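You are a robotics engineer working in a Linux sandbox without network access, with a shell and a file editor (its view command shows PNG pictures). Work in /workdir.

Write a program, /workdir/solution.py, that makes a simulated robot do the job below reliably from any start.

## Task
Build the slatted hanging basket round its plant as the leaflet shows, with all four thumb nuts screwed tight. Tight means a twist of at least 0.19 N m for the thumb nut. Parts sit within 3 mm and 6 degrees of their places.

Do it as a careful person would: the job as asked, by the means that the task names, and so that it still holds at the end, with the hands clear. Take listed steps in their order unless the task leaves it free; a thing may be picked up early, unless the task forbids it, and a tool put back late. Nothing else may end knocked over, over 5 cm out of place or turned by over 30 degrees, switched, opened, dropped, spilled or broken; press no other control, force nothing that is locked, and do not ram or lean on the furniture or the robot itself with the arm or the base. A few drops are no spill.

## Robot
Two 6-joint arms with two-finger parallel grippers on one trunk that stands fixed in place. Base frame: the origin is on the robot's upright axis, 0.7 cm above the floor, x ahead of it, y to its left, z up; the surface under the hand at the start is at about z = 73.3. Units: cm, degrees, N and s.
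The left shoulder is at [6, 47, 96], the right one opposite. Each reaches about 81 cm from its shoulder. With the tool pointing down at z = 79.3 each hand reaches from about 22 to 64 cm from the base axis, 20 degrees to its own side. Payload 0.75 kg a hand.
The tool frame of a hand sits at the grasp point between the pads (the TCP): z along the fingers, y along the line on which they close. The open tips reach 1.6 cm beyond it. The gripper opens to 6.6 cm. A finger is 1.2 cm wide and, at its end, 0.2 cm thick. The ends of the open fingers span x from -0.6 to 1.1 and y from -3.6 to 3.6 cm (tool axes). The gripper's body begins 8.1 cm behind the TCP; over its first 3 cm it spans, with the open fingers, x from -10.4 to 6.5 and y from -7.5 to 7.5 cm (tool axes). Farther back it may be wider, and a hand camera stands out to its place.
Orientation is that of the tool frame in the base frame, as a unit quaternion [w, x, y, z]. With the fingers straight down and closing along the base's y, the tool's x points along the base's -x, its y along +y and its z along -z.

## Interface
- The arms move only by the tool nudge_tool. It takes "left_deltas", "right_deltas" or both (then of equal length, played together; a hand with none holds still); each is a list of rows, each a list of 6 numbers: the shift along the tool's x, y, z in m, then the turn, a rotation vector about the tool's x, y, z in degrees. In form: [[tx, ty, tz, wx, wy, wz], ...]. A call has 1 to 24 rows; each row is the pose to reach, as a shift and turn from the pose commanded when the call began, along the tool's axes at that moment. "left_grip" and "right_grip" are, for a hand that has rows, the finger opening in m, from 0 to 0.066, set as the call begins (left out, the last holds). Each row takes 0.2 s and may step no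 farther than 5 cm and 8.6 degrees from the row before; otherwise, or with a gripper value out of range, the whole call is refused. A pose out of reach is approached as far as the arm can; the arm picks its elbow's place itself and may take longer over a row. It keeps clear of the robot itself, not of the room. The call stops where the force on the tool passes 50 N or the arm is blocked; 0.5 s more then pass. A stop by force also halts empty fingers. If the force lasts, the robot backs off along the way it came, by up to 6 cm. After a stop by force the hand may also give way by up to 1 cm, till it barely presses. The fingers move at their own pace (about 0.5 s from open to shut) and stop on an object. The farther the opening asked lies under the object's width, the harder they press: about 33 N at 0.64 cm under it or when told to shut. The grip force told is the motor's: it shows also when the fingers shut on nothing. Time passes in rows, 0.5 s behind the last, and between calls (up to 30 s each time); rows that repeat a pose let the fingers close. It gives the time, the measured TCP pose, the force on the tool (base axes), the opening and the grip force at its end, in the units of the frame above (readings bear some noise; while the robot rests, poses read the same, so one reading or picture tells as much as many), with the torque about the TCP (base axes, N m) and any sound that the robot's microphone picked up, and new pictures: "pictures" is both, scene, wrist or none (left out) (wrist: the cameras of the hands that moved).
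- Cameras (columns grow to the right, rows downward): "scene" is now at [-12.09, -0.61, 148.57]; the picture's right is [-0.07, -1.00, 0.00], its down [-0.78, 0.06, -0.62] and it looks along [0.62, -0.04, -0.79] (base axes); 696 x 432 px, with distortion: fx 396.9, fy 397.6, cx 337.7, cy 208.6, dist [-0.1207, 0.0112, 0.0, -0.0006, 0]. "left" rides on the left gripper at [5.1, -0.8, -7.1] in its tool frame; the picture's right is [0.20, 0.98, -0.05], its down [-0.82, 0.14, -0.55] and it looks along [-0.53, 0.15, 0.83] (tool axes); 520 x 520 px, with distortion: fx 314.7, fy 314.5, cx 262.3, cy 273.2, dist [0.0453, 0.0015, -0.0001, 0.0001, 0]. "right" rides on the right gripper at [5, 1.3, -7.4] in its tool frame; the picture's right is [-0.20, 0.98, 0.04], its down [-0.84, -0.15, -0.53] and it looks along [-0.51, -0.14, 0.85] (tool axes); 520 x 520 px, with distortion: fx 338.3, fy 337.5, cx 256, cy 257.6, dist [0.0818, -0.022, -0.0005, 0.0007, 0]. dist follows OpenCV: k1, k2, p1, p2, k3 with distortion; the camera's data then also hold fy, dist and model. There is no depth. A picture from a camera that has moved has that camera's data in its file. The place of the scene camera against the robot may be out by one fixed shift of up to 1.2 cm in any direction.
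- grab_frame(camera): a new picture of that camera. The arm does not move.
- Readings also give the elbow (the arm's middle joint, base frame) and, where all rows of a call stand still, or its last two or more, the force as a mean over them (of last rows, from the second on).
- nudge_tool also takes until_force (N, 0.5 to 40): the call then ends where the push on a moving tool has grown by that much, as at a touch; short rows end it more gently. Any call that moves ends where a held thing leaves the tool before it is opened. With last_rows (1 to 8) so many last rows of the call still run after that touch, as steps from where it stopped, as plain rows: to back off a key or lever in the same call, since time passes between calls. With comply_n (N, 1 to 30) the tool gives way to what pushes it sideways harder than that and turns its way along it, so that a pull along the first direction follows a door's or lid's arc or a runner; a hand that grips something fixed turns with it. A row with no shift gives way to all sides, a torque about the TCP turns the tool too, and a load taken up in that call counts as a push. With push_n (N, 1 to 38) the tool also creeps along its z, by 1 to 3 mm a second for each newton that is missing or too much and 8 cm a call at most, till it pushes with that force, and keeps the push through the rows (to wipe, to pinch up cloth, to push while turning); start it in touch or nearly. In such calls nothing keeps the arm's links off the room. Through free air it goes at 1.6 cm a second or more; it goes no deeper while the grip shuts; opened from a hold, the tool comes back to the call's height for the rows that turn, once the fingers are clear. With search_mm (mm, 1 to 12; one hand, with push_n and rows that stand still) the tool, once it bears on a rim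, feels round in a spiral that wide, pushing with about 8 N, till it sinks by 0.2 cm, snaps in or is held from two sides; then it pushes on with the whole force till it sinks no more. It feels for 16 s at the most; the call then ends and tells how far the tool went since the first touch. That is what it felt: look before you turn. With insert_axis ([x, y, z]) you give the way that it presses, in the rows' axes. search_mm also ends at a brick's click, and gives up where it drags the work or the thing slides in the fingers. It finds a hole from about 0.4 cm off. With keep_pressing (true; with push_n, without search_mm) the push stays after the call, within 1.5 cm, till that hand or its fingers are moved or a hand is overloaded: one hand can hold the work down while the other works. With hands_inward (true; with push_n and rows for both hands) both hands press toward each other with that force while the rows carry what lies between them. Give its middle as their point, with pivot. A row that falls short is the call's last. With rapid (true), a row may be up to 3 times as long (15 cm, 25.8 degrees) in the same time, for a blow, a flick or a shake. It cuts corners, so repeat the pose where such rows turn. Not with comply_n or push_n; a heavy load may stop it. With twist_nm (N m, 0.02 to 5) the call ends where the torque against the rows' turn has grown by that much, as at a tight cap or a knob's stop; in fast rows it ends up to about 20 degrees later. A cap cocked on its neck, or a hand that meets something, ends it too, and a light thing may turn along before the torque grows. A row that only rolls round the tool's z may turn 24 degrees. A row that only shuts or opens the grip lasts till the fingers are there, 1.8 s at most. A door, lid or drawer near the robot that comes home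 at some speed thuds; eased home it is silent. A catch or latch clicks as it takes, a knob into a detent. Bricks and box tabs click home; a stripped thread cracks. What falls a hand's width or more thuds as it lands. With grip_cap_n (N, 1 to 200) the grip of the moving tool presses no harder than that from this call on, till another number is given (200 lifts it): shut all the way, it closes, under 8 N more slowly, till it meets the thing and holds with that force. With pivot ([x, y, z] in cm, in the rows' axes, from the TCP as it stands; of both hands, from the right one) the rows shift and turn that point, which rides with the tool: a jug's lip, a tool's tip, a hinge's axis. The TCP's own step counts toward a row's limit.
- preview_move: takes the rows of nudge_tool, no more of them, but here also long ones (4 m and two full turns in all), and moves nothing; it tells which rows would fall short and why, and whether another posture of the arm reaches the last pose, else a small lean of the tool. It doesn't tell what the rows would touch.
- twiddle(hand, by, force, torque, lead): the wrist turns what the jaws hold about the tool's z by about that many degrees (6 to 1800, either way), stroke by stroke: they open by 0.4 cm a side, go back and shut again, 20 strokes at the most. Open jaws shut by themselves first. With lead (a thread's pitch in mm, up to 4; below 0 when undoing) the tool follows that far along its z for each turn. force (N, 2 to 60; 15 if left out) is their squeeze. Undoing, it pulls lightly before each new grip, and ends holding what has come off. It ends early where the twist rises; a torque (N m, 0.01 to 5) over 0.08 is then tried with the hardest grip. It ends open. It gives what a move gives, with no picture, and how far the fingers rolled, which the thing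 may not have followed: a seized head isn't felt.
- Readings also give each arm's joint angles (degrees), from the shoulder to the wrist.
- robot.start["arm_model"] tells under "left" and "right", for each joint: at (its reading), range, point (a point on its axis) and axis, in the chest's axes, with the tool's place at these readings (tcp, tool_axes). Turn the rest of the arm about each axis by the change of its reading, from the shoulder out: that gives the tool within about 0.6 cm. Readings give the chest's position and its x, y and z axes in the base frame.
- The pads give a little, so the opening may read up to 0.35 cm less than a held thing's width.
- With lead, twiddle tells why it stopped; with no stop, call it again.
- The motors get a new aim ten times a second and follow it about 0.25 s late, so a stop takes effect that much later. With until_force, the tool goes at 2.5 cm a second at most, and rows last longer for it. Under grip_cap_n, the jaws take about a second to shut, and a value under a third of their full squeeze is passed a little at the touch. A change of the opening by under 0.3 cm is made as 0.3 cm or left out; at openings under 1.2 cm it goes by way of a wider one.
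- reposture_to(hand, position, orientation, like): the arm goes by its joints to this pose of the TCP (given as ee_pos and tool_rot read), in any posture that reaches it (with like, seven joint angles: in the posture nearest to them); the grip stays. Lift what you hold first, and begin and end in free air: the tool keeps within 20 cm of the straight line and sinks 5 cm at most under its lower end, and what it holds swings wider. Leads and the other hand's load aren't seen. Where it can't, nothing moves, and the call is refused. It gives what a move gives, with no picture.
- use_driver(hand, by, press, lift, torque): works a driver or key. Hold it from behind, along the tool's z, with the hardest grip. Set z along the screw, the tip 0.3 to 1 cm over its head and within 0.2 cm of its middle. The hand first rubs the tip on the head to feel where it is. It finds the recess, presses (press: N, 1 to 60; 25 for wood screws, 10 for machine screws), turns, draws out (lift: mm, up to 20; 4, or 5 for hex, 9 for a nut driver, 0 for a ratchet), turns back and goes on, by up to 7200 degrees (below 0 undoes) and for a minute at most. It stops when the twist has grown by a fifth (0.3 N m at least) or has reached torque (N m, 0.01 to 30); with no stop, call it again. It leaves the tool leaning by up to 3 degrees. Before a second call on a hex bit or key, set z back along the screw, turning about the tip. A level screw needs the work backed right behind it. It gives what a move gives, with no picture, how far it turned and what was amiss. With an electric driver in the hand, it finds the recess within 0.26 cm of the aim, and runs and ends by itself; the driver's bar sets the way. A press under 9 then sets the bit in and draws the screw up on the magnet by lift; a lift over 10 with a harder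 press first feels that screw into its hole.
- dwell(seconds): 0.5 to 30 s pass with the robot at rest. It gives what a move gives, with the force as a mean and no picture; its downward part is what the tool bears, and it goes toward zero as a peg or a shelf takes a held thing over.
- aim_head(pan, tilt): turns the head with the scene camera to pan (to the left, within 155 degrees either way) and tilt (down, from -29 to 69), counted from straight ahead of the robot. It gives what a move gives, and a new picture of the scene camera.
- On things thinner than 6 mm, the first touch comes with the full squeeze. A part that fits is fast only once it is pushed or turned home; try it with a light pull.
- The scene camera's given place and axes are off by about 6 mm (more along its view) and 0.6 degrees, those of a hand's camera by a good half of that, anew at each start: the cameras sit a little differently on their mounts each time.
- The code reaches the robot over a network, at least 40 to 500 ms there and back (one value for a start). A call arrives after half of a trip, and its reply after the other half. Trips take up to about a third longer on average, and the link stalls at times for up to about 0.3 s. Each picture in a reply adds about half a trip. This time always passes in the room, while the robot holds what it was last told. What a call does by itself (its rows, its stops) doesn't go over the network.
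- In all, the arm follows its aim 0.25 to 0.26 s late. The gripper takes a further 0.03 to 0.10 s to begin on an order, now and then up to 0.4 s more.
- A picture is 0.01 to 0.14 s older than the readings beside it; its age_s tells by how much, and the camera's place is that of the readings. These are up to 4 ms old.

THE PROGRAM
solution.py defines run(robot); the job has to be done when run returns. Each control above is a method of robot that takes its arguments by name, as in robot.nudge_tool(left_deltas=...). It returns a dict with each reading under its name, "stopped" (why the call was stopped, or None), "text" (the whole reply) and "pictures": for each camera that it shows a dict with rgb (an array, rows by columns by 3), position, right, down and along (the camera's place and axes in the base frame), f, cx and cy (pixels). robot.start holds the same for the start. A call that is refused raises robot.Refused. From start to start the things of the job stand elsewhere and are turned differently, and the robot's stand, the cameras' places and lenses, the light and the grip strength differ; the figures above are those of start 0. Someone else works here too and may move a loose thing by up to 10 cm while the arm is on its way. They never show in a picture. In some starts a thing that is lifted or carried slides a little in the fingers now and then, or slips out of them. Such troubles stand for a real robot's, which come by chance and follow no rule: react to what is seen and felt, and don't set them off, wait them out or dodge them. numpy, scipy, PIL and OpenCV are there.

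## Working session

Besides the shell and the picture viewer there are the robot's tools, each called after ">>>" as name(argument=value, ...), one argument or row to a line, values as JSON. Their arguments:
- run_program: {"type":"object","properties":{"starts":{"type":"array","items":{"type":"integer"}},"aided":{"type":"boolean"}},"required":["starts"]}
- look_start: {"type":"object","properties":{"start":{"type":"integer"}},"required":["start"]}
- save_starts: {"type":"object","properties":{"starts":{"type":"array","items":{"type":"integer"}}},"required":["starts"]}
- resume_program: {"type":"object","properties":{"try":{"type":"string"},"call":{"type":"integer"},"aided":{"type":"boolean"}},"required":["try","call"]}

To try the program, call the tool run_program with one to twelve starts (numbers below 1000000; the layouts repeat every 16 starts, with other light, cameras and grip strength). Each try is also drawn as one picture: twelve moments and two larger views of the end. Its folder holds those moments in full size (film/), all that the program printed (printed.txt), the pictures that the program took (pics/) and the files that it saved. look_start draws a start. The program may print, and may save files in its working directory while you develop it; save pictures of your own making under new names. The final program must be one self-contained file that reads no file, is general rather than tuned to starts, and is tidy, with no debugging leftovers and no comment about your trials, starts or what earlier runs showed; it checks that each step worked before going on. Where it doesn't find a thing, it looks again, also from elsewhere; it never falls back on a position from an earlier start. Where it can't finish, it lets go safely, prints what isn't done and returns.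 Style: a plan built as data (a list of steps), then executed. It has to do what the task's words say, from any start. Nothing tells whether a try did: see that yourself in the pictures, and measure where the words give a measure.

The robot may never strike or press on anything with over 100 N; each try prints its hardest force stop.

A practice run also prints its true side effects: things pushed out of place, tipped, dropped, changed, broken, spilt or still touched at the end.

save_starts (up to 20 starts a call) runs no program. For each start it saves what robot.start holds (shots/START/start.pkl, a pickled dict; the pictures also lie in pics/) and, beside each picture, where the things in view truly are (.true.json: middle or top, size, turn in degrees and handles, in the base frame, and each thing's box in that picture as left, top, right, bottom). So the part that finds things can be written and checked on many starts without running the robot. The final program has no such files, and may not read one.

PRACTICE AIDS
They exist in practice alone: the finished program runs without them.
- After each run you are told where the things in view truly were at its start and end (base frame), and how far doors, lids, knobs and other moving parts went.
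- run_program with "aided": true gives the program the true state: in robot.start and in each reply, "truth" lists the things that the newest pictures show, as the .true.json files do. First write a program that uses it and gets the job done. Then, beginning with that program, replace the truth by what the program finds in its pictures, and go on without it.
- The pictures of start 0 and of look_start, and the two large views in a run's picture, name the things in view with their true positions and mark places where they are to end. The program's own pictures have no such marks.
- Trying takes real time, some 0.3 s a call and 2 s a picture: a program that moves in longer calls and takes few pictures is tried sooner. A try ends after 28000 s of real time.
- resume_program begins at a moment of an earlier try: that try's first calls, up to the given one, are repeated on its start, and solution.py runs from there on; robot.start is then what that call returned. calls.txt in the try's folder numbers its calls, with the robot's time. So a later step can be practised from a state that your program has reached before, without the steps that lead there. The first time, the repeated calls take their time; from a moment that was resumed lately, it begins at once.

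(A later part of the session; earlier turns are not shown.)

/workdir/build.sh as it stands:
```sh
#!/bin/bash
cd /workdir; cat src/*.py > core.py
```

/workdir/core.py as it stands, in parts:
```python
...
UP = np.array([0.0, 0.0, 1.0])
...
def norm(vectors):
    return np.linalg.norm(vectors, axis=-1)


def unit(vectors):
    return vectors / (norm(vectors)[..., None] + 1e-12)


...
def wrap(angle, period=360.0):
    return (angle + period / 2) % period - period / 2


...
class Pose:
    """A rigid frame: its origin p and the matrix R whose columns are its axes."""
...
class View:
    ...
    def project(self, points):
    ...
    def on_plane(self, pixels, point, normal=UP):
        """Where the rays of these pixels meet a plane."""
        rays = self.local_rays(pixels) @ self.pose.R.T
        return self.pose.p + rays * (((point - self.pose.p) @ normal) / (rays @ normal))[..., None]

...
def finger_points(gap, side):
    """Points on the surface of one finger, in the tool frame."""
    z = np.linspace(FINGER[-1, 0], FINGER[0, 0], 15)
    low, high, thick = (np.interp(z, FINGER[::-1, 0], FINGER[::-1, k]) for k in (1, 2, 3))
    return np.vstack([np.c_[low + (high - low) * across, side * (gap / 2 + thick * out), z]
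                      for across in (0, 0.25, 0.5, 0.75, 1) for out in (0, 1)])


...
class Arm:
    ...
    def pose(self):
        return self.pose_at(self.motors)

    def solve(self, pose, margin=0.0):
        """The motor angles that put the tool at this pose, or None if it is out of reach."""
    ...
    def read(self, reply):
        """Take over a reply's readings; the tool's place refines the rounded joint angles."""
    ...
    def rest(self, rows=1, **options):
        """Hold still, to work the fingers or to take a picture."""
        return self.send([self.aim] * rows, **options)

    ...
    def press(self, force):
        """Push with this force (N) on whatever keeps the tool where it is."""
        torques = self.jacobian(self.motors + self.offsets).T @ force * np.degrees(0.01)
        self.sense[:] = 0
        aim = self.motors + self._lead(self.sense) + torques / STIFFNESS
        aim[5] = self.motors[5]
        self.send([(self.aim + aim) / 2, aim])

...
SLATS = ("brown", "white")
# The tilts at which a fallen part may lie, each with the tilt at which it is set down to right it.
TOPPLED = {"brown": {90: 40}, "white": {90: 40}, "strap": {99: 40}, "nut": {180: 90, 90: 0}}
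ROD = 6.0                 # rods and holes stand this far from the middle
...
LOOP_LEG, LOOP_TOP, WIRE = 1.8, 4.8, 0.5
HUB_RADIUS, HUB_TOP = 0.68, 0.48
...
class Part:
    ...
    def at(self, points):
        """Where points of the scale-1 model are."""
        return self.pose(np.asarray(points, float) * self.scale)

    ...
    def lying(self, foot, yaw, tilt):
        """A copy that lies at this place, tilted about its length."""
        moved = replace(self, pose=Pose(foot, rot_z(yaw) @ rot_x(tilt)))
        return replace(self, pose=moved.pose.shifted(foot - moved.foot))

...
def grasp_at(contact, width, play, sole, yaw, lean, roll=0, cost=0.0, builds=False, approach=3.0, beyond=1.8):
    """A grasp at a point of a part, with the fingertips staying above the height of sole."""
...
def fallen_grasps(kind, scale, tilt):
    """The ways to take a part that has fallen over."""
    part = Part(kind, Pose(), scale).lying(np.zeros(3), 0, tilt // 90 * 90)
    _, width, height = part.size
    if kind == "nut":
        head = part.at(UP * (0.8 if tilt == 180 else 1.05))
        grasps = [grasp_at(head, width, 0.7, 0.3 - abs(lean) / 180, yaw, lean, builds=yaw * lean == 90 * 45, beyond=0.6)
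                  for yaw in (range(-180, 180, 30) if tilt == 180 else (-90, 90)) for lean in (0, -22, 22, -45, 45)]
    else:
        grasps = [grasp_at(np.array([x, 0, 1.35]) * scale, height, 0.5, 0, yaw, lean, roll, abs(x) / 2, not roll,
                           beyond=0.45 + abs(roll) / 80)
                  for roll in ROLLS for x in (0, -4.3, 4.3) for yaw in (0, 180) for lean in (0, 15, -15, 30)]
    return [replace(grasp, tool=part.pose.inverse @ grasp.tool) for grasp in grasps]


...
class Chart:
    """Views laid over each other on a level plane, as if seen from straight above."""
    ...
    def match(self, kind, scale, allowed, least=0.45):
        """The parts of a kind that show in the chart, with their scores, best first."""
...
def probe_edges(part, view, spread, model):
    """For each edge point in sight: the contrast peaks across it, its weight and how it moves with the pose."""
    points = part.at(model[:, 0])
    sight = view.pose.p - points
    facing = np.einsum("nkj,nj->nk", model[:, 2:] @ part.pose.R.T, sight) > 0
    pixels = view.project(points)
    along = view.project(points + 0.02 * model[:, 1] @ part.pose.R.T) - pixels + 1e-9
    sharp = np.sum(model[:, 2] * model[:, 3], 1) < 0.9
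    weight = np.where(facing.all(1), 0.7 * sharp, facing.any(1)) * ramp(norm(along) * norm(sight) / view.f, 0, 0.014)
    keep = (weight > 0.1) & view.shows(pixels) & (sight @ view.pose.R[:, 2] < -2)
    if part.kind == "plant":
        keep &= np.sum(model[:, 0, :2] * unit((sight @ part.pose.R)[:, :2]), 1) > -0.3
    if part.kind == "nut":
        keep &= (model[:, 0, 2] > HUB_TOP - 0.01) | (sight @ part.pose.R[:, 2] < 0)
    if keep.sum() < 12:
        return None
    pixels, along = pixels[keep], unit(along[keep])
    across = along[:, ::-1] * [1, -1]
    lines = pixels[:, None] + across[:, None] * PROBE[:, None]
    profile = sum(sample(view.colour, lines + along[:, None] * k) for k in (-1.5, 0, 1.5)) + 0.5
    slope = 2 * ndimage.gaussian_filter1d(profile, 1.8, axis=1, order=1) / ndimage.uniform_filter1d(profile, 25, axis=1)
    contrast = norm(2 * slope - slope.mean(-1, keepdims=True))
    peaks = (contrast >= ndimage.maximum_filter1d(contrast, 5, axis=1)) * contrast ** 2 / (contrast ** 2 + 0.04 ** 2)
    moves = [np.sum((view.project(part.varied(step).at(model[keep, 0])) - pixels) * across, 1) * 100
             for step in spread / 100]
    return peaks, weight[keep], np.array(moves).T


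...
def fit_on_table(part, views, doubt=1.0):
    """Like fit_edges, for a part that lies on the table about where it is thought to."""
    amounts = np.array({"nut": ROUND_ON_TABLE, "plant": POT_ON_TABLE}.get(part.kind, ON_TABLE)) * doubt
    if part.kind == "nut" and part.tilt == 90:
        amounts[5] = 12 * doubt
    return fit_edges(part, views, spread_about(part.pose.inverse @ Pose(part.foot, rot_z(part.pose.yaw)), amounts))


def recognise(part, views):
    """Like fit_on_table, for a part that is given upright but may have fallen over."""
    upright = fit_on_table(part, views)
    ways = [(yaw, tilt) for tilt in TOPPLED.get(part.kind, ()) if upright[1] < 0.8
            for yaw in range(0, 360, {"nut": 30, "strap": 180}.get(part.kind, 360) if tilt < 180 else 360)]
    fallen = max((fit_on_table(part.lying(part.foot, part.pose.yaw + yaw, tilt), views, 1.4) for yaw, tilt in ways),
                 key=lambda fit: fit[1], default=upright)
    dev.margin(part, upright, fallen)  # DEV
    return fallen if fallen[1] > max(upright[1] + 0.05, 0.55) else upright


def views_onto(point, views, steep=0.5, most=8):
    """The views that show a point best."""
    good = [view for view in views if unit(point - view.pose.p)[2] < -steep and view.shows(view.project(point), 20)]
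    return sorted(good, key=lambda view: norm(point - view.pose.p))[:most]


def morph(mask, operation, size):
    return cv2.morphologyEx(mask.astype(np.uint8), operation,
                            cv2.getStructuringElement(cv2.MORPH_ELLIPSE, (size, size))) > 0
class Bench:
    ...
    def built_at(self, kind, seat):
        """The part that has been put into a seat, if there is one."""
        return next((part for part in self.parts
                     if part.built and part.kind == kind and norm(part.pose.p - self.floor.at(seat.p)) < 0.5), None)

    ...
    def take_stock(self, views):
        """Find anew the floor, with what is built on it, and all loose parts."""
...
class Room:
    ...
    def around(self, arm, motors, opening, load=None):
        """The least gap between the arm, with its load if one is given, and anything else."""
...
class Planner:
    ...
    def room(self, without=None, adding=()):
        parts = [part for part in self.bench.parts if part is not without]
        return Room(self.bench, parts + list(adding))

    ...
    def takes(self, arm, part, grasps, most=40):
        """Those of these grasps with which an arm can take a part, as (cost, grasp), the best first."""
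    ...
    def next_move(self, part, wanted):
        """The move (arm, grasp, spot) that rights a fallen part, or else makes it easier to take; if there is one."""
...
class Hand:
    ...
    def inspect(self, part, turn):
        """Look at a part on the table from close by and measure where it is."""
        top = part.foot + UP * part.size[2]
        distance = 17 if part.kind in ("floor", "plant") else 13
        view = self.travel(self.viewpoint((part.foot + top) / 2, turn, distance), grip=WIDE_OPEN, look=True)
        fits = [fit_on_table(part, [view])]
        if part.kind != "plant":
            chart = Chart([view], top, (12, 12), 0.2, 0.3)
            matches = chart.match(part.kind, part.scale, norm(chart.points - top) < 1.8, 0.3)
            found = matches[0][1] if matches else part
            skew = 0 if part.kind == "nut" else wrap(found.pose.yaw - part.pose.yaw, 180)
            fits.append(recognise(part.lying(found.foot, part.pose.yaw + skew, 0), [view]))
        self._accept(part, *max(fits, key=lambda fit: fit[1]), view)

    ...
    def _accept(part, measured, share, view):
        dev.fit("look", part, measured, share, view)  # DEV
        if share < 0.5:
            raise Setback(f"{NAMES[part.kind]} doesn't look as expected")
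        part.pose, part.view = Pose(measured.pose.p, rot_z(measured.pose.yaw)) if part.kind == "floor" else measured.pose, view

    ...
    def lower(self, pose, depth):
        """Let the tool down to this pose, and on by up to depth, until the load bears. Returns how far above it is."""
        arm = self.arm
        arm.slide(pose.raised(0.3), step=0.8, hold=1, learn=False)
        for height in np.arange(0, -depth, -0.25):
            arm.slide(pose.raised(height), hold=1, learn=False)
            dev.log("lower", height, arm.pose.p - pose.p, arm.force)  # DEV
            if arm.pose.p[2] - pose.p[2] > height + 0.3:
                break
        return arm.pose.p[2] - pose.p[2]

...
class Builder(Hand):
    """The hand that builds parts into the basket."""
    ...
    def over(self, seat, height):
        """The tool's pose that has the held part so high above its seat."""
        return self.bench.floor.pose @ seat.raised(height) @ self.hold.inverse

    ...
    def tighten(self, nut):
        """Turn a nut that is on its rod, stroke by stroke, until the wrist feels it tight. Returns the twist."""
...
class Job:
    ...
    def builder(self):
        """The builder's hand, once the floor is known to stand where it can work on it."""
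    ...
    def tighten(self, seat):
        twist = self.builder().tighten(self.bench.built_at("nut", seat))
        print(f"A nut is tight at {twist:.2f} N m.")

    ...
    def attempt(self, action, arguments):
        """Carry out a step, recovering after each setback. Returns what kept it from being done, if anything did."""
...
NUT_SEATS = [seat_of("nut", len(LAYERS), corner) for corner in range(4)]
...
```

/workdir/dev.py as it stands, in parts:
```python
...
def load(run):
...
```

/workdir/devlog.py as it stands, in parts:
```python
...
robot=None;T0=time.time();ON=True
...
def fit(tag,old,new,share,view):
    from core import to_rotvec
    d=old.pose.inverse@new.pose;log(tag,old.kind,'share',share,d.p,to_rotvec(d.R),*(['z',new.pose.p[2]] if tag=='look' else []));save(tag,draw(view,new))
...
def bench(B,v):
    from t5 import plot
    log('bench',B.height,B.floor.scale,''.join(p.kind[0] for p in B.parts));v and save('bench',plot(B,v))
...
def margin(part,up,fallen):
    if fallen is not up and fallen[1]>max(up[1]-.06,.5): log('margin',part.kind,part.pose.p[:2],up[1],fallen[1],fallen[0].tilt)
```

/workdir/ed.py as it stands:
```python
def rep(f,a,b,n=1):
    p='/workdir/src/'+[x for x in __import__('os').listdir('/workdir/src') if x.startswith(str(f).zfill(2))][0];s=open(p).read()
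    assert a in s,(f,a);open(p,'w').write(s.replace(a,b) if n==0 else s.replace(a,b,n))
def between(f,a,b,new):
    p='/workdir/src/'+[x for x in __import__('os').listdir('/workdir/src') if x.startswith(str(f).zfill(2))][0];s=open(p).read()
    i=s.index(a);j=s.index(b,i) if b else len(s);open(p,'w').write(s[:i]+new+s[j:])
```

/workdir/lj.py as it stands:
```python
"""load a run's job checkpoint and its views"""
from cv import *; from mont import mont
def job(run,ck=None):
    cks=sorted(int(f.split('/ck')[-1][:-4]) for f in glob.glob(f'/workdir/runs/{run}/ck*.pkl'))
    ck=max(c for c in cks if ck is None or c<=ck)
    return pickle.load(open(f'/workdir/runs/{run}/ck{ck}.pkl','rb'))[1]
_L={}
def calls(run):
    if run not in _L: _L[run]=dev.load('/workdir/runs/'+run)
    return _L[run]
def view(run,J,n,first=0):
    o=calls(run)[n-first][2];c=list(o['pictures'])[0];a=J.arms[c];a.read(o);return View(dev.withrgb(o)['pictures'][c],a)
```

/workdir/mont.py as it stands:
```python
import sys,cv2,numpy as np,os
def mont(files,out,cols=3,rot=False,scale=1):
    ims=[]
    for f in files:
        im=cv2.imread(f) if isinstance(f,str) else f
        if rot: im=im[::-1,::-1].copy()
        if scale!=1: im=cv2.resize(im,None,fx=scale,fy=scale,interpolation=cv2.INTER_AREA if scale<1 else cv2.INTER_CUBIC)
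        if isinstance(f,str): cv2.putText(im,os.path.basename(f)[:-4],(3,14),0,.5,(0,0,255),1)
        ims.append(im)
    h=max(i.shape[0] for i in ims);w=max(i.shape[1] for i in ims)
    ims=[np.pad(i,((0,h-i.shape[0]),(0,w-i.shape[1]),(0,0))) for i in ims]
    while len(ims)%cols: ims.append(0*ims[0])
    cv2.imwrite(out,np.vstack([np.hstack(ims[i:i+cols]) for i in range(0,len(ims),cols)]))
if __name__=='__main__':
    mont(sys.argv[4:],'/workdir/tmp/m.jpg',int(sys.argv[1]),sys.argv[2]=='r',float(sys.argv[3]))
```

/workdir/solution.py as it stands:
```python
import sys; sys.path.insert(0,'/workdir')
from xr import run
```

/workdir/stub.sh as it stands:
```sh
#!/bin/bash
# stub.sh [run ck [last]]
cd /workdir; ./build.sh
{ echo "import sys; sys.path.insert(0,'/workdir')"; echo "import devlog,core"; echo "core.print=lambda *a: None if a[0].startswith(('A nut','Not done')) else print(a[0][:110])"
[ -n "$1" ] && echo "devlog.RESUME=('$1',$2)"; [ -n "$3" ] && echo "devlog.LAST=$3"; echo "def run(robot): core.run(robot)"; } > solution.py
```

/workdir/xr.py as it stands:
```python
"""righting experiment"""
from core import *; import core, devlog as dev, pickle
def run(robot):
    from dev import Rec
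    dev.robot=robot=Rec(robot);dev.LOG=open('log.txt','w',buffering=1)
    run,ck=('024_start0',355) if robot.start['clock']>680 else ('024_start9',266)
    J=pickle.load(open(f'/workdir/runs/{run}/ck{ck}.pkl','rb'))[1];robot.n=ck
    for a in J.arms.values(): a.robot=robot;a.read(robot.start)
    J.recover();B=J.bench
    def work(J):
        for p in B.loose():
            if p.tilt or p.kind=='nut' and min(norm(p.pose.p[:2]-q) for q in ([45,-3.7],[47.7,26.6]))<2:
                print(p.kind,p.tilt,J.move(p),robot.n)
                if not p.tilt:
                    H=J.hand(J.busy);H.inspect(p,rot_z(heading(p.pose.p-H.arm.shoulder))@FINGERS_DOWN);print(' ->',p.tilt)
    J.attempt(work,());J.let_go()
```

View /workdir/tmp/m.jpg

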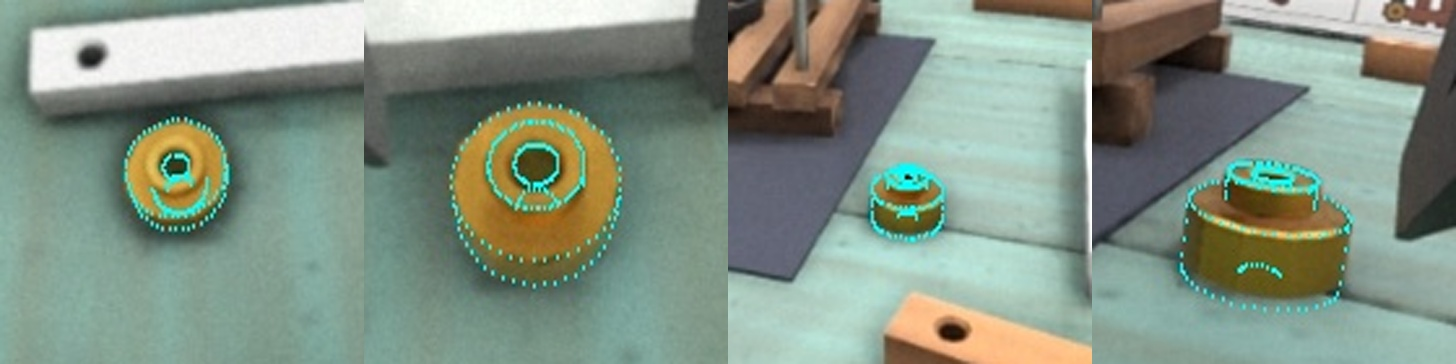

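```bash
cd /workdir && python - <<'E'
from ed import *
rep(50,'''keep &= (model[:, 0, 2] > HUB_TOP - 0.01) | (sight @ part.pose.R[:, 2] < 0)''','''keep &= (norm(model[:, 0, :2]) > 1) | ((model[:, 0, 2] > 1) == (sight @ part.pose.R[:, 2] > 0))''')
E
./build.sh; python - <<'E'
from lj import *
import re
J=job('024_start0',355);a=J.arms['left'];h=J.bench.height
for n in range(513,521):
    o=calls('025_start0')[n-355][2];a.read(o);t=a.pose
    print(n,t.p,'body',(t(a.body)[:,2].min()-h).round(2),'tips',[(t(finger_points(3.7,s))[:,2].min()-h).round(2) for s in(-1,1)],a.force)
def close(v,J):
    B=J.bench;top=v.on_plane(v.project(v.tool([-3,0,13]))[None],UP*(B.height+1.5))[0]
    ch=Chart([v],top,(14,14),.2,.3);f=ch.match('nut',B.floor.scale,norm(ch.points-top)<6,.25)
    if not f: return (0,0)
    p=f[0][1];return fit_on_table(p,[v])[1],fit_on_table(p.lying(p.foot,0,180),[v],1.4)[1]
print('down',np.array([close(view(r,job(r),n),job(r)) for r,n in (('024_start0',150),('024_start0',204),('024_start9',93),('023_start64',669))]+[close(view('025_start0',J,n,355),J) for n in (429,486,487)]).T)
R=[]
for run in sorted(glob.glob('runs/023_*')):
    run=run[5:];J=job(run,50)
    R+=[(*close(view(run,J,int(n)),J),int(run[-2:]),int(n)) for n in re.findall(r'\[(\d+)\] look nut',open(f'runs/{run}/log.txt').read())[::2]]
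R=np.array(R);print(len(R));print(R[np.argsort(R[:,0]-R[:,1])][:9].T);print(np.sort(R[:,1])[-8:])
E
```

```text
513 [34.19 -0.04 76.77] body 3.75 tips [np.float64(2.05), np.float64(2.01)] [ 0.4  2.8 -0.5]
514 [34.26 -0.12 76.97] body 3.93 tips [np.float64(2.24), np.float64(2.22)] [-0.7  3.4 -0.2]
515 [35.78 -0.29 75.11] body 2.08 tips [np.float64(0.39), np.float64(0.35)] [-3.5  5.5  4.5]
516 [35.9  -0.44 75.09] body 2.05 tips [np.float64(0.38), np.float64(0.34)] [-6.5  7.   6.8]
517 [35.98 -0.44 75.07] body 1.99 tips [np.float64(0.35), np.float64(0.34)] [-4.7  0.8  5.6]
518 [36.07 -0.46 75.09] body 1.98 tips [np.float64(0.37), np.float64(0.36)] [-7.5  2.8  6.1]
519 [36.12 -0.43 75.08] body 1.96 tips [np.float64(0.36), np.float64(0.35)] [-7.1  0.4  7.3]
520 [36.36 -0.41 75.09] body 1.96 tips [np.float64(0.37), np.float64(0.35)] [-4.2 -2.2  5.1]
down [[0.65 0.76 0.74 0.74 0.68 0.65 0.69]
 [0.84 0.76 0.88 0.83 0.84 0.87 0.79]]
88
[[   0.73    0.58    0.74    0.84    0.79    0.77    0.77    0.78    0.84]
 [   0.83    0.46    0.58    0.66    0.58    0.53    0.53    0.53    0.6 ]
 [  64.     76.     79.     64.     72.     77.     71.     73.     72.  ]
 [ 669.    659.    837.   1117.   1022.     71.    716.    695.    882.  ]]
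[0.58 0.58 0.59 0.6  0.6  0.6  0.66 0.83]
```

```bash
cd /workdir && python - <<'E'
from lj import *
for n in range(513,521):
    o=calls('025_start0')[n-355][2];print(n,o['left_force'],o['left_ft_torque'],o['left_tool_rot'])
E
ls runs/025_start0/film; ls runs/025_start0/pics | tail -3
```

```text
513 [0.4, 2.8, -0.5] [-0.06, 0.02, -0.09] [0.362, -0.056, 0.931, 0.0]
514 [-0.7, 3.4, -0.2] [-0.12, 0.04, -0.06] [0.362, -0.056, 0.93, 0.003]
515 [-3.5, 5.5, 4.5] [0.16, 0.06, 0.15] [0.363, -0.055, 0.93, 0.0]
516 [-6.5, 7.0, 6.8] [0.09, 0.09, 0.03] [0.363, -0.055, 0.93, 0.0]
517 [-4.7, 0.8, 5.6] [-0.04, 0.05, -0.01] [0.365, -0.049, 0.93, 0.001]
518 [-7.5, 2.8, 6.1] [-0.11, 0.09, -0.07] [0.367, -0.049, 0.929, 0.002]
519 [-7.1, 0.4, 7.3] [-0.11, 0.09, -0.03] [0.367, -0.049, 0.929, 0.002]
520 [-4.2, -2.2, 5.1] [-0.02, -0.05, 0.04] [0.368, -0.049, 0.929, 0.001]
00_0s.png
01_38s.png
02_80s.png
03_135s.png
04_193s.png
05_277s.png
06_425s.png
07_587s.png
08_765s.png
09_897s.png
10_1052s.png
11_1197s.png
599_right.png
600_right.json
600_right.png
```

```bash
cd /workdir && python - <<'E'
from ed import *
rep(40,'"strap": {99: 40}, "nut": {180: 90, 90: 0}}','"strap": {99: 22}, "nut": {180: 98, 90: 10}}')
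between(40,'''    part = Part(kind, Pose(), scale).lying(np.zeros(3), 0, tilt // 90 * 90)''','''    return [replace(grasp, tool=part.pose.inverse''','''    part = Part(kind, Pose(), scale).lying(np.zeros(3), 0, tilt)
    _, width, height = part.size
    grasps = []
    if kind not in SLATS:
        level, across = (2.2, (2 * LOOP_LEG + WIRE) * scale) if kind == "strap" else (0.8 if tilt == 180 else 1.05, width)
        grasps += [grasp_at(part.at(UP * level), across, 0.7, 0.25 - lean / 220, yaw, lean,
                            builds=(yaw, lean) == (90, 45), beyond=0.6)
                   for yaw in (range(0, 360, 30) if tilt == 180 else (-90, 90)) for lean in (0, -15, 22, 45)]
    if kind != "nut":
        grasps += [grasp_at(np.array([x, 0, 1.35]) * scale, height, 0.5, 0, yaw, lean, roll, cost=abs(x) / 2,
                            builds=kind in SLATS and not roll, beyond=0.45 + abs(roll) / 80)
                   for roll in ROLLS for x in (0, -4.3, 4.3) for yaw in (0, 180) for lean in (0, 15, -15, 30)]
''')
between(60,'def recognise','def views_onto','''def recognise(part, views):
    """Like fit_on_table, for a part that is given upright but may have fallen over."""
    fits = [fit_on_table(part, views)]
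    for tilt in TOPPLED.get(part.kind, ()) if fits[0][1] < 0.85 else ():
        step = 360 if tilt == 180 or part.kind in SLATS else 30 if part.kind == "nut" else 180
        for yaw in range(0, 360, step):
            fallen, share = fit_on_table(part.lying(part.foot, part.pose.yaw + yaw, tilt), views, 1.4)
            dev.margin(part, fits[0], (fallen, share))  # DEV
            if share > (0.65 if part.kind == "nut" else 0.55):
                fits.append((fallen, share))
    return best_fit(fits)


def best_fit(fits):
    """A nut on its head suits much of an upright one's outline, and an upright slat much of a fallen one's."""
    return max(fits, key=lambda fit: fit[1] + {0: 0, 180: 0.06}.get(fit[0].tilt, -0.05))


''')
rep(80,'*max(fits, key=lambda fit: fit[1]), view)','*best_fit(fits), view)')
E
./build.sh; sed -i 's/if fallen is not up and fallen\[1\]>max(up\[1\]-.06,.5)/if fallen[1]>max(up[1]-.06,.6)/' devlog.py
```

```text
(no output)
```

>>> resume_program(
  try="024_start0",
  call=355,
)

```text
start 0: the program ran to its end; ended at 1111 s after 157 calls; force stops 0; side effects: sb slat was dropped, not set down; picture: runs/026_start0/film.png
truly, at the start (base frame, cm): slatted basket floor middle [48.2, 10.2, 79.8], turned -89.0 degrees; potted calibrachoa middle [33.5, 14.4, 81.3], turned 159.0 degrees; brown slat middle [39.0, 26.7, 74.0], turned -9.0 degrees; brown slat middle [58.1, -8.2, 74.0], turned -104.0 degrees; brown slat middle [37.6, -19.4, 74.0], turned 33.0 degrees; brown slat middle [32.4, -12.4, 74.0], turned -172.0 degrees; white slat middle [37.7, 41.1, 74.0], turned -3.0 degrees; white slat middle [41.2, -6.8, 74.0], turned 175.0 degrees; white slat middle [56.0, 37.8, 74.0], turned -13.0 degrees; white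 slat middle [42.5, 58.4, 74.0], turned 103.0 degrees; brown slat middle [53.7, 55.0, 74.0], turned -21.0 degrees; brown slat middle [36.9, 31.9, 74.0], turned -6.0 degrees; brown slat middle [32.8, -39.2, 74.0], turned -176.0 degrees; brown slat middle [51.6, -29.1, 74.0], turned 17.0 degrees; hanger strap middle [52.8, 28.6, 75.5], turned -95.0 degrees; hanger strap middle [64.5, 8.1, 75.5], turned 32.0 degrees
truly, at the end (base frame, cm): slatted basket floor middle [48.2, 10.2, 79.8], turned -89.0 degrees; potted calibrachoa middle [33.5, 14.4, 81.3], turned 159.0 degrees; brown slat middle [39.0, 26.7, 74.0], turned -9.0 degrees; brown slat middle [58.3, -8.3, 74.0], turned -99.0 degrees; brown slat middle [37.8, -19.2, 74.0], turned 31.0 degrees; brown slat middle [29.0, -7.6, 74.0], turned 74.0 degrees; white slat middle [37.9, 40.8, 74.0], turned -1.0 degrees; white slat middle [41.2, -6.8, 74.0], turned 175.0 degrees; white slat middle [56.0, 37.8, 74.0], turned -13.0 degrees; white slat middle [42.4, 56.8, 74.0], turned 104.0 degrees; brown slat middle [53.7, 55.0, 74.0], turned -21.0 degrees; brown slat middle [44.9, 68.2, 74.0], turned 165.0 degrees; brown slat middle [32.8, -39.2, 74.0], turned -176.0 degrees; brown slat middle [51.6, -29.1, 74.0], turned 17.0 degrees; hanger strap middle [48.6, 33.8, 75.5], turned -15.0 degrees; hanger strap middle [64.5, 8.1, 75.5], turned 32.0 degrees
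brown 90 True 386
 -> 0
brown 90 True 404
 -> 0
strap 99 True 444
 -> 0
nut 0 True 509
 -> 0
```

>>> resume_program(
  try="024_start9",
  call=266,
)

```text
start 9: the program ran to its end; ended at 790 s after 98 calls; force stops 0; side effects: none; picture: runs/027_start9/film.png
truly, at the start (base frame, cm): slatted basket floor middle [41.9, -12.9, 82.0], turned -81.0 degrees; potted calibrachoa middle [59.0, -20.4, 83.5], turned 81.0 degrees; brown slat middle [51.6, -52.0, 75.6], turned -3.0 degrees; brown slat middle [32.3, 20.0, 75.6], turned 164.0 degrees; brown slat middle [41.4, 13.2, 75.6], turned -11.0 degrees; brown slat middle [41.0, -30.7, 75.6], turned -15.0 degrees; white slat middle [34.9, 1.0, 75.6], turned 26.0 degrees; white slat middle [38.9, -37.1, 75.6], turned -21.0 degrees; white slat middle [55.2, -34.6, 75.6], turned -122.0 degrees; white slat middle [35.7, 6.7, 75.6], turned -166.0 degrees; brown slat middle [33.9, 35.0, 75.6], turned 170.0 degrees; brown slat middle [34.5, -50.9, 75.6], turned 132.0 degrees; brown slat middle [58.3, 15.9, 75.6], turned 95.0 degrees; brown slat middle [42.4, -25.8, 75.6], turned -3.0 degrees; hanger strap middle [64.6, -6.6, 77.2], turned 105.0 degrees; hanger strap middle [71.5, -29.7, 77.2], turned 54.0 degrees
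truly, at the end (base frame, cm): slatted basket floor middle [41.9, -12.9, 82.0], turned -81.0 degrees; potted calibrachoa middle [59.0, -20.4, 83.5], turned 81.0 degrees; brown slat middle [51.6, -52.0, 75.6], turned -3.0 degrees; brown slat middle [32.3, 20.0, 75.6], turned 164.0 degrees; brown slat middle [41.4, 13.2, 75.6], turned -11.0 degrees; brown slat middle [40.9, -31.0, 75.6], turned -12.0 degrees; white slat middle [34.9, 1.0, 75.6], turned 26.0 degrees; white slat middle [39.0, -36.6, 75.6], turned -19.0 degrees; white slat middle [55.2, -34.6, 75.6], turned -122.0 degrees; white slat middle [46.6, -62.8, 75.6], turned -164.0 degrees; brown slat middle [33.9, 35.0, 75.6], turned 170.0 degrees; brown slat middle [34.2, -51.0, 75.6], turned 126.0 degrees; brown slat middle [35.4, 5.0, 75.7], turned 29.0 degrees; brown slat middle [43.6, -26.5, 75.6], turned -2.0 degrees; hanger strap middle [64.6, -6.6, 77.2], turned 105.0 degrees; hanger strap middle [71.5, -29.7, 77.2], turned 54.0 degrees
brown 90 False 282
white 90 True 303
 -> 0
Setback: the fingers don't hold a nut as they should.
brown 90 True 359
 -> 90
```

```bash
cd /workdir && f(){ sed 's/  */ /g; s/\b0\././g' | cut -c1-120; }; grep -v "margin\|lower" runs/026_start0/log.txt | awk -F'[][]' '$2>405' | f; echo; grep -v "margin" runs/027_start9/log.txt | awk -F'[][]' '$2>304' | f
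```

```text
[406] look brown share .84 [ .06 .4 -.18] [. .05 .04] z 72.93
[406] MOVE left strap 99 [50.42 29.28 73.93] to [63.04 44.73 74.04] -15.0 -.16 .0
[408] look strap share .73 [ .18 -.38 .1 ] [.08 .03 .02] z 73.54
[409] look strap share .72 [ .04 -.04 . ] [-.02 .06 -.02] z 73.5
[412] at grasp [-.04 .03 .05] [-4.1 1.5 1.1]
[413] gap .19 .28
[423] MOVE left strap 99 [62.92 44.64 74.04] to [48.61 33.85 73.42] -15.0 .93 1.5
[425] look strap share .79 [-.21 -.18 .12] [-.46 .06 -.17] z 73.84
[426] look strap share .77 [ .05 -.05 -.08] [-.41 -.72 .25] z 73.8
[433] at grasp [ .04 -.1 -.36] [-.9 -5.4 9.6]
[434] gap 3.78 3.82
[446] look strap share .9 [ .02 .27 -.05] [ .18 .13 -.15] z 73.06
[446] MOVE right nut 0 [45.21 -4.32 72.56] to [28.8 3.2 73.11] .0 1.0 .0
[450] look nut share .79 [-.05 -.04 2.02] [180. . .] z 74.58
[450] MOVE right nut 180 [45.16 -4.36 74.58] to [37.8 -.4 74.58] -90.0 -1.0 .0
[451] look nut share .79 [-.01 -.1 -.32] [. . .] z 74.89
[452] look nut share .7 [.05 .02 .18] [. . .] z 74.72
[457] at grasp [ .04 -.02 -.01] [2.4 2.7 .2]
[458] gap 2.24 2.29
[467] MOVE left nut 180 [37.88 -.14 74.58] to [51.03 44.24 74.46] -120.0 -.14 1.5
[472] look nut share .85 [-.2 .06 -.11] [. . .] z 74.69
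[473] look nut share .84 [ . .09 -.02] [. . .] z 74.71
[480] at grasp [-.02 -.2 -.27] [-6.9 1.2 9.8]
[481] gap 2.24 2.29
[490] MOVE left nut 90 [51.21 44.39 74.27] to [50.51 44.54 73.21] -120.0 .98 1.5
[492] look nut share .92 [-.16 -.18 -.56] [. 5.27 . ] z 74.1
[493] look nut share .9 [. .15 .34] [ . -3.48 -. ] z 74.25
[498] at grasp [ .03 .01 -.02] [-.4 .1 2.7]
[499] gap 2.24 2.29
[510] look nut share .88 [ .02 -.24 .03] [. . .] z 73.14

[305] look white share .83 [-.11 .75 -.15] [-.03 .03 1.04] z 74.21
[305] MOVE left nut 0 [47.97 26.77 73.89] to [28.8 3.2 74.36] .0 1.0 .0
[308] look nut share .88 [.03 .01 2.06] [180. . .] z 75.94
[308] MOVE left nut 180 [48. 26.79 75.94] to [36.7 9.01 75.87] -60.0 -.14 1.5
[309] look nut share .75 [ .11 1.57 -.44] [-. -. -.] z 76.38
[310] look nut share .7 [-.01 -.3 .18] [. . .] z 76.2
[318] at grasp [ .16 .03 -.06] [-.2 -4.6 5. ]
[319] gap .0 2.55
[319] !!! SETBACK Setback("the fingers don't hold a nut as they should")
[340] bench 74.36 1.03 fpbbbbbbbbwwwwssnnnn
[340] MOVE left brown 90 [55.5 15.84 75.24] to [33.93 7.26 74.96] 30.0 .77 2.65
[342] look brown share .88 [ . -.02 .03] [ .23 .07 -.03] z 75.22
[343] look brown share .81 [ .02 .01 -.02] [ .02 -.14 -.02] z 75.23
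[351] at grasp [ .3 -.13 -.16] [-6.1 4.1 1.1]
[352] gap 1.55 1.66
[357] lower .0 [ .12 -.69 .56] [-2.3 2.9 1.2]
[361] look brown share .74 [ .11 -.4 .93] [89.92 -.35 -.42] z 75.29
```

```bash
cd /workdir && python - <<'E'
from lj import *
for n in list(range(311,320))+list(range(353,360)):
    o=calls('027_start9')[n-266][2];print(n,o['left_ee_pos'],o['left_force'],o['left_joint angles'],o['left_finger_gap'])
E
python mont.py 3 r 0.8 runs/027_start9/d/030[89]_look.jpg runs/027_start9/d/0310_look.jpg
```

```text
311 [46.0, 22.36, 78.7] [1.6, -2.3, -0.2] [48.5, 47.1, 0.0, 83.0, -45.6, 72.6, 130.6] 3.89
312 [46.1, 22.41, 78.64] [4.1, -4.2, -3.2] [48.3, 47.1, 0.0, 83.1, -45.6, 72.3, 130.6] 3.89
313 [46.16, 22.5, 78.64] [3.8, -4.8, -2.8] [48.2, 47.1, 0.0, 83.1, -45.6, 72.3, 130.6] 3.89
314 [47.01, 24.19, 76.72] [0.7, -2.4, 1.1] [46.1, 48.7, 0.0, 84.6, -47.4, 69.1, 131.9] 3.89
315 [47.18, 24.29, 76.61] [1.3, -2.4, 2.6] [45.8, 48.7, 0.0, 84.6, -47.4, 68.6, 131.3] 3.91
316 [47.19, 24.29, 76.61] [0.7, -3.6, 2.3] [45.8, 48.7, 0.0, 84.6, -47.4, 68.6, 131.2] 3.93
317 [47.19, 24.29, 76.6] [-0.2, -4.4, 2.6] [45.8, 48.7, 0.0, 84.6, -47.4, 68.6, 131.2] 3.93
318 [47.19, 24.29, 76.6] [-0.2, -4.6, 5.0] [45.8, 48.7, 0.0, 84.6, -47.4, 68.6, 131.2] 3.93
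319 [47.12, 24.54, 76.63] [-2.7, -0.2, 2.8] [45.6, 48.6, 0.0, 84.7, -47.0, 68.8, 131.3] 0.0
353 [56.65, 11.35, 79.49] [-0.8, 0.7, -3.2] [31.4, 61.9, 0.0, 39.9, 12.5, 69.3, 120.9] 1.55
354 [36.47, -1.98, 88.09] [4.4, -3.3, -2.2] [43.9, 36.2, 0.0, 91.4, 81.0, 45.8, 19.3] 1.55
355 [29.87, 4.42, 80.25] [-2.0, 2.9, 2.3] [51.5, 30.7, 0.0, 122.1, 131.9, 31.9, -53.5] 1.55
356 [29.43, 5.22, 77.6] [0.9, -1.5, 1.6] [51.4, 34.3, 0.0, 122.9, 135.9, 34.0, -58.0] 1.55
357 [29.85, 4.71, 77.68] [-2.3, 2.9, 1.2] [51.4, 34.9, 0.0, 121.6, 135.9, 34.0, -58.3] 1.55
358 [29.97, 4.67, 77.7] [1.1, -0.7, -1.2] [51.4, 34.9, 0.0, 121.5, 136.1, 34.0, -58.4] 2.64
359 [29.29, 6.64, 79.95] [2.1, -2.1, -2.7] [49.5, 29.6, 0.0, 126.8, 133.1, 35.6, -56.8] 2.64
```

View /workdir/tmp/m.jpg

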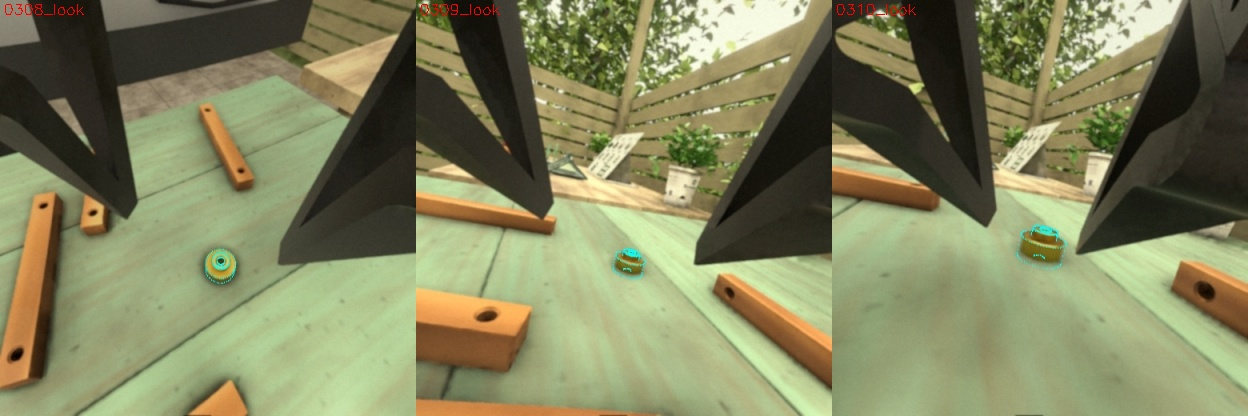

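```bash
cd /workdir && python - <<'E'
from ed import *
rep(40,'''0.25 - lean / 220, yaw, lean,
                            builds=(yaw, lean) == (90, 45), beyond=0.6)
                   for yaw in (range(0, 360, 30) if tilt == 180 else (-90, 90)) for lean in (0, -15, 22, 45)]''','''0.25 + lean / 250, yaw, lean,
                            builds=(yaw, lean) == (270, -45), beyond=0.6)
                   for yaw in (range(0, 360, 30) if tilt == 180 else (90, 270)) for lean in (0, 15, -22, 30, -45)]''')
between(80,'''        fits = [fit_on_table(part, [view])]''','''        self._accept(part, *best_fit''','''        fits, foot, yaw = [fit_on_table(part, [view])], part.foot, part.pose.yaw
        if part.kind != "plant":
            if fits[0][1] < 0.65:
                chart = Chart([view], top, (12, 12), 0.2, 0.3)
                for _, found in chart.match(part.kind, part.scale, norm(chart.points - top) < 1.8, 0.3)[:1]:
                    foot, yaw = found.foot, yaw + (part.kind != "nut") * wrap(found.pose.yaw - yaw, 180)
            fits.append(recognise(part.lying(np.r_[foot[:2], self.bench.height], yaw, 0), [view]))
''')
rep(80,'''            if arm.pose.p[2] - pose.p[2] > height + 0.3:''','''            if arm.pose.p[2] - pose.p[2] > height + (0.3 if arm.force[2] > 3 else 0.9):''')
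E
./build.sh
```

```text
(no output)
```

>>> resume_program(
  try="024_start9",
  call=266,
)

```text
start 9: the program ran to its end; ended at 785 s after 101 calls; force stops 0; side effects: sb slat was dropped, not set down; picture: runs/028_start9/film.png
truly, at the start (base frame, cm): slatted basket floor middle [41.9, -12.9, 82.0], turned -81.0 degrees; potted calibrachoa middle [59.0, -20.4, 83.5], turned 81.0 degrees; brown slat middle [51.6, -52.0, 75.6], turned -3.0 degrees; brown slat middle [32.3, 20.0, 75.6], turned 164.0 degrees; brown slat middle [41.4, 13.2, 75.6], turned -11.0 degrees; brown slat middle [41.0, -30.7, 75.6], turned -15.0 degrees; white slat middle [34.9, 1.0, 75.6], turned 26.0 degrees; white slat middle [38.9, -37.1, 75.6], turned -21.0 degrees; white slat middle [55.2, -34.6, 75.6], turned -122.0 degrees; white slat middle [35.7, 6.7, 75.6], turned -166.0 degrees; brown slat middle [33.9, 35.0, 75.6], turned 170.0 degrees; brown slat middle [34.5, -50.9, 75.6], turned 132.0 degrees; brown slat middle [58.3, 15.9, 75.6], turned 95.0 degrees; brown slat middle [42.4, -25.8, 75.6], turned -3.0 degrees; hanger strap middle [64.6, -6.6, 77.2], turned 105.0 degrees; hanger strap middle [71.5, -29.7, 77.2], turned 54.0 degrees
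truly, at the end (base frame, cm): slatted basket floor middle [41.9, -12.9, 82.0], turned -81.0 degrees; potted calibrachoa middle [59.0, -20.4, 83.5], turned 81.0 degrees; brown slat middle [51.6, -52.0, 75.6], turned -3.0 degrees; brown slat middle [32.3, 20.0, 75.6], turned 164.0 degrees; brown slat middle [41.4, 13.2, 75.6], turned -11.0 degrees; brown slat middle [40.9, -31.0, 75.6], turned -12.0 degrees; white slat middle [34.9, 1.0, 75.6], turned 26.0 degrees; white slat middle [39.0, -36.6, 75.6], turned -19.0 degrees; white slat middle [55.2, -34.6, 75.6], turned -122.0 degrees; white slat middle [46.4, -62.6, 75.6], turned -165.0 degrees; brown slat middle [33.9, 35.0, 75.6], turned 170.0 degrees; brown slat middle [34.2, -51.0, 75.6], turned 126.0 degrees; brown slat middle [56.5, 15.8, 75.7], turned 94.0 degrees; brown slat middle [43.6, -26.5, 75.6], turned -2.0 degrees; hanger strap middle [64.6, -6.6, 77.2], turned 105.0 degrees; hanger strap middle [71.5, -29.7, 77.2], turned 54.0 degrees
brown 90 False 282
white 90 True 300
 -> 0
nut 0 True 363
 -> 0
```

```bash
cd /workdir && f(){ sed 's/  */ /g; s/\b0\././g' | cut -c1-120; }; grep -v "margin\|lower" runs/028_start9/log.txt | awk -F'[][]' '$2>304' | f
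```

```text
[305] look nut share .86 [ .17 -.06 2.26] [180. . .] z 76.12
[305] MOVE left nut 180 [48.11 26.74 76.12] to [31.41 5. 75.87] -90.0 -.14 1.5
[306] look nut share .9 [.15 .13 .16] [-. -. -.] z 75.96
[307] look nut share .78 [ .03 -.03 .1 ] [. . .] z 75.86
[315] at grasp [.02 .03 .02] [-.3 -.3 .7]
[316] gap 2.55 2.55
[325] MOVE right nut 90 [31.4 4.84 75.66] to [ 50.81 -44.69 75.66] -30.0 .0 .0
[330] look nut share .83 [ .55 .25 -.35] [. 1.58 . ] z 75.91
[331] look nut share .76 [-.02 .02 . ] [ . -.42 -. ] z 75.93
[334] at grasp [.03 . .03] [ .2 -1.2 .9]
[335] gap 2.57 2.55
[344] MOVE right nut 90 [ 50.97 -44.72 75.66] to [ 48.67 -45.28 74.48] -30.0 .98 1.5
[346] look nut share .81 [ .23 -.43 -.08] [. .4 . ] z 75.23
[347] look nut share .84 [-.01 -.03 .02] [ . -.4 -. ] z 75.2
[352] at grasp [ .02 .04 -.11] [ 1.1 -1.2 -.7]
[353] gap 2.53 2.55
[365] look nut share .88 [-.01 .56 -.1 ] [. . .] z 74.26
```

```bash
cd /workdir && python - <<'E'
from lj import *
devlog.ON=False
J=job('024_start9',266);B=J.bench;run='028_start9';V=[view(run,J,n) for n in range(1,17)]
B.take_stock(V);p=[p for p in B.parts if p.tilt and p.kind=='brown'][0];P=J.planner
print(p.foot,p.pose.yaw,[(q.kind,q.foot[:2]) for q in B.parts if norm(q.foot-p.foot)<14 and q is not p])
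for a in J.arms.values(): print([(round(c,1),g.builds) for c,g in P.takes(a,p,p.grasps,24)])
a=J.arms['left'];R=P.room(p)
for g in p.grasps[24:26]+p.grasps[48:50]:
    t=p.pose@g.tool;m=a.solve(t);print(t.p,m,m is not None and R.around(a,m,g.opening))
print(P.next_move(p,()))
E
```

```text
[56.35 15.92 74.18] 94.3522012509791 [('nut', array([55.12,  7.24])), ('nut', array([47.94, 26.8 ]))]
[(np.float64(0.5), True), (np.float64(0.5), True), (np.float64(0.8), True), (np.float64(0.8), True), (np.float64(1.0), True), (np.float64(1.5), False), (np.float64(2.0), False), (np.float64(2.2), True), (np.float64(2.2), True), (np.float64(2.5), False), (np.float64(2.6), True), (np.float64(2.6), True), (np.float64(3.0), True), (np.float64(3.0), True), (np.float64(3.2), True), (np.float64(3.2), True), (np.float64(3.4), False), (np.float64(3.6), False), (np.float64(4.0), False), (np.float64(4.2), False), (np.float64(4.2), False), (np.float64(4.2), False), (np.float64(4.3), False), (np.float64(4.6), False)]
[]
[56.14 15.92 76.61] [ -34.69   55.12   57.76    9.41   56.99 -132.32] 4.724608047484527
[56.17 15.66 76.58] [ -38.71   67.04   34.99   19.97   79.24 -137.74] 4.480728421602456
[56.56 15.95 76.61] None False
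[56.57 15.69 76.58] None False
None
```

```bash
cd /workdir && cat > xb.py <<'E'
"""breakaway experiment"""
from core import *; import core, devlog as dev, pickle
def run(robot):
    from dev import Rec
    dev.robot=robot=Rec(robot);dev.LOG=open('log.txt','w',buffering=1)
    run,ck='023_start74',1171
    J=pickle.load(open(f'/workdir/runs/{run}/ck{ck}.pkl','rb'))[1];robot.n=ck
    for a in J.arms.values(): a.robot=robot;a.read(robot.start)
    def stroke(self,last,twist,weight):
        arm=self.arm;inward=unit((self.bench.floor.pose.p-arm.pose.p)*[1,1,0]);arm.rest(2,grip=3.5);arm.roll(arm.aim[5]+110);arm.rest(2,grip=0)
        arm.press((.16*inward-UP)*21);T=[]
        for k in range(16): arm.roll(arm.aim[5]-(3 if k<8 else 10));T.append(arm.twist)
        print(np.array(T));arm.press(np.zeros(3));return 1,weight
    Builder.stroke=stroke
    for seat in NUT_SEATS: J.attempt(lambda J:J.builder().tighten(J.bench.built_at('nut',seat)),())
E
sed -i 's/xr/xb/' solution.py
```

```text
(no output)
```

>>> resume_program(
  try="023_start74",
  call=1171,
)

```text
start 74: the program ran to its end; ended at 2194 s after 136 calls; force stops 0; side effects: the hand isn't clear of sb nut; sb nut was turned back after it was tightened; picture: runs/029_start74/film.png
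truly, at the start (base frame, cm): slatted basket floor middle [35.3, -4.9, 81.7], turned 1.0 degrees; potted calibrachoa middle [62.6, -0.9, 83.1], turned -106.0 degrees; brown slat middle [43.7, 14.8, 75.5], turned -171.0 degrees; brown slat middle [37.6, -20.5, 75.5], turned -11.0 degrees; brown slat middle [35.0, -30.3, 75.5], turned -107.0 degrees; brown slat middle [51.4, -21.1, 75.6], turned 109.0 degrees; white slat middle [37.5, 26.5, 75.5], turned -176.0 degrees; white slat middle [40.5, -52.1, 75.5], turned -5.0 degrees; white slat middle [45.0, 10.0, 75.5], turned 14.0 degrees; white slat middle [51.9, -1.0, 75.7], turned 67.0 degrees; brown slat middle [36.8, 21.6, 75.5], turned 8.0 degrees; brown slat middle [50.4, -42.4, 75.5], turned -90.0 degrees; brown slat middle [37.8, 37.0, 75.5], turned 180.0 degrees; brown slat middle [37.4, -45.3, 75.5], turned -11.0 degrees; hanger strap middle [55.5, 22.5, 77.0], turned 31.0 degrees; hanger strap middle [60.4, -23.4, 77.0], turned -43.0 degrees
truly, at the end (base frame, cm): slatted basket floor middle [33.5, -24.2, 81.5], turned -17.0 degrees; potted calibrachoa middle [33.6, -24.2, 85.7], turned 140.0 degrees; brown slat middle [31.7, -29.9, 84.4], turned -16.0 degrees; brown slat middle [39.1, -25.9, 79.6], turned 74.0 degrees; brown slat middle [35.1, -18.4, 78.0], turned 164.0 degrees; brown slat middle [27.7, -22.5, 79.6], turned -107.0 degrees; white slat middle [27.7, -22.5, 82.8], turned -107.0 degrees; white slat middle [39.1, -25.9, 82.8], turned 73.0 degrees; white slat middle [31.7, -29.9, 81.2], turned 163.0 degrees; white slat middle [35.1, -18.5, 81.2], turned -17.0 degrees; brown slat middle [39.1, -25.9, 86.0], turned 73.0 degrees; brown slat middle [31.7, -29.8, 78.0], turned -16.0 degrees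; brown slat middle [27.7, -22.5, 86.0], turned 73.0 degrees; brown slat middle [35.1, -18.4, 84.4], turned -16.0 degrees; hanger strap middle [27.7, -22.5, 89.1], turned 73.0 degrees; hanger strap middle [39.2, -26.0, 89.1], turned -107.0 degrees
[-0.09 -0.21 -0.25 -0.31 -0.33 -0.37 -0.31 -0.27 -0.21 -0.17 -0.08 -0.1  -0.04 -0.12 -0.07 -0.07]
[-0.32 -0.33 -0.31 -0.31 -0.29 -0.26 -0.17 -0.16 -0.16 -0.06 -0.08 -0.07 -0.03 -0.06 -0.05 -0.05]
[-0.11 -0.12 -0.24 -0.26 -0.29 -0.34 -0.43 -0.34 -0.25 -0.14 -0.13 -0.06 -0.07 -0.1  -0.03 -0.05]
[-0.3  -0.3  -0.21 -0.09 -0.16 -0.2  -0.24 -0.24 -0.18 -0.26 -0.19 -0.12 -0.14 -0.11 -0.15 -0.18]
```

```bash
cd /workdir && python - <<'E'
import glob,re,numpy as np
for d in sorted(glob.glob('runs/023_*')):
    S=[np.array(x.split(),float) for x in re.findall(r'stroke \[([^\]]*)\]',open(d+'/log.txt').read())]
    free=np.concatenate([s for s in S if len(s) and s.max()<.16])
    print(d[-2:],'free',np.percentile(free,[10,50,90]).round(2),' | '.join(' '.join('%.0f'%(100*v) for v in s[-7:]) for s in S if len(s) and s.max()>.2))
E
```

```text
64 free [-0.02  0.    0.04] 18 18 25 | 19 11 33 31 | 25 21 19 | 38 19 | 18 22 29 32 34 | 29 19 | 32 34
65 free [-0.01  0.03  0.06] 7 3 6 3 5 22 16 | 23 28 36 | 3 -0 1 -3 2 3 25 | 27 38 | 51 56 | 28 39
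66 free [-0.01  0.02  0.05] -1 3 2 19 27 32 48 | -3 3 6 3 19 30 44 | 3 -4 15 15 25 28 46 | 1 -1 4 15 22 36 37
68 free [0.02 0.05 0.09] 9 2 5 20 20 28 47 | 7 4 5 3 6 9 55 | 8 3 10 3 5 13 47 | 3 6 5 7 -0 12 52
71 free [0.01 0.04 0.07] 2 2 6 5 6 29 19 | 17 31 -5 15 41 50 | 7 3 4 7 9 35 29 | 3 3 4 5 1 30 16 | 15 34 43 | 10 2 6 8 4 23 16 | 23 14 | 38 49
72 free [-0.01  0.02  0.05] -0 3 3 20 26 19 26 | 17 34 38 | 4 6 4 5 24 29 42 | 3 3 26 11 14 28 40 | 1 2 3 2 19 22 29 | 19 36 46
73 free [0.   0.04 0.06] -1 10 3 1 7 35 45 | 6 2 7 2 12 41 45 | 5 5 -0 3 5 27 38 | 4 3 5 2 5 31 47
74 free [-0.02  0.01  0.05] 2 6 20 17 32 39 | 3 -2 3 6 22 26 43 | -1 1 12 16 22 22 | 13 37 42 | 43 17 36 11
75 free [-0.01  0.02  0.06] 0 3 4 28 | 32 34 | 31 23 -1 | 33 38 | 4 5 14 -2 22 27 41
76 free [-0.02  0.01  0.04] 2 15 23 26 22 38 43 | 2 17 19 34 14 35 45 | 2 4 22 25 24 46 | -1 -1 10 47 46
77 free [-0.01  0.02  0.04] 1 6 3 3 35 23 11 | 0 -1 3 7 43 37 | 3 4 2 8 44 39 | -5 1 -2 6 44 32
79 free [-0.02  0.01  0.04] 4 0 7 32 18 26 45 | 20 13 36 25 16 | 44 43 | 22 20 30 34
```

```bash
cd /workdir && ./stub.sh && cat solution.py
```

```text
import sys; sys.path.insert(0,'/workdir')
import devlog,core
core.print=lambda *a: None if a[0].startswith(('A nut','Not done')) else print(a[0][:110])
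def run(robot): core.run(robot)
```

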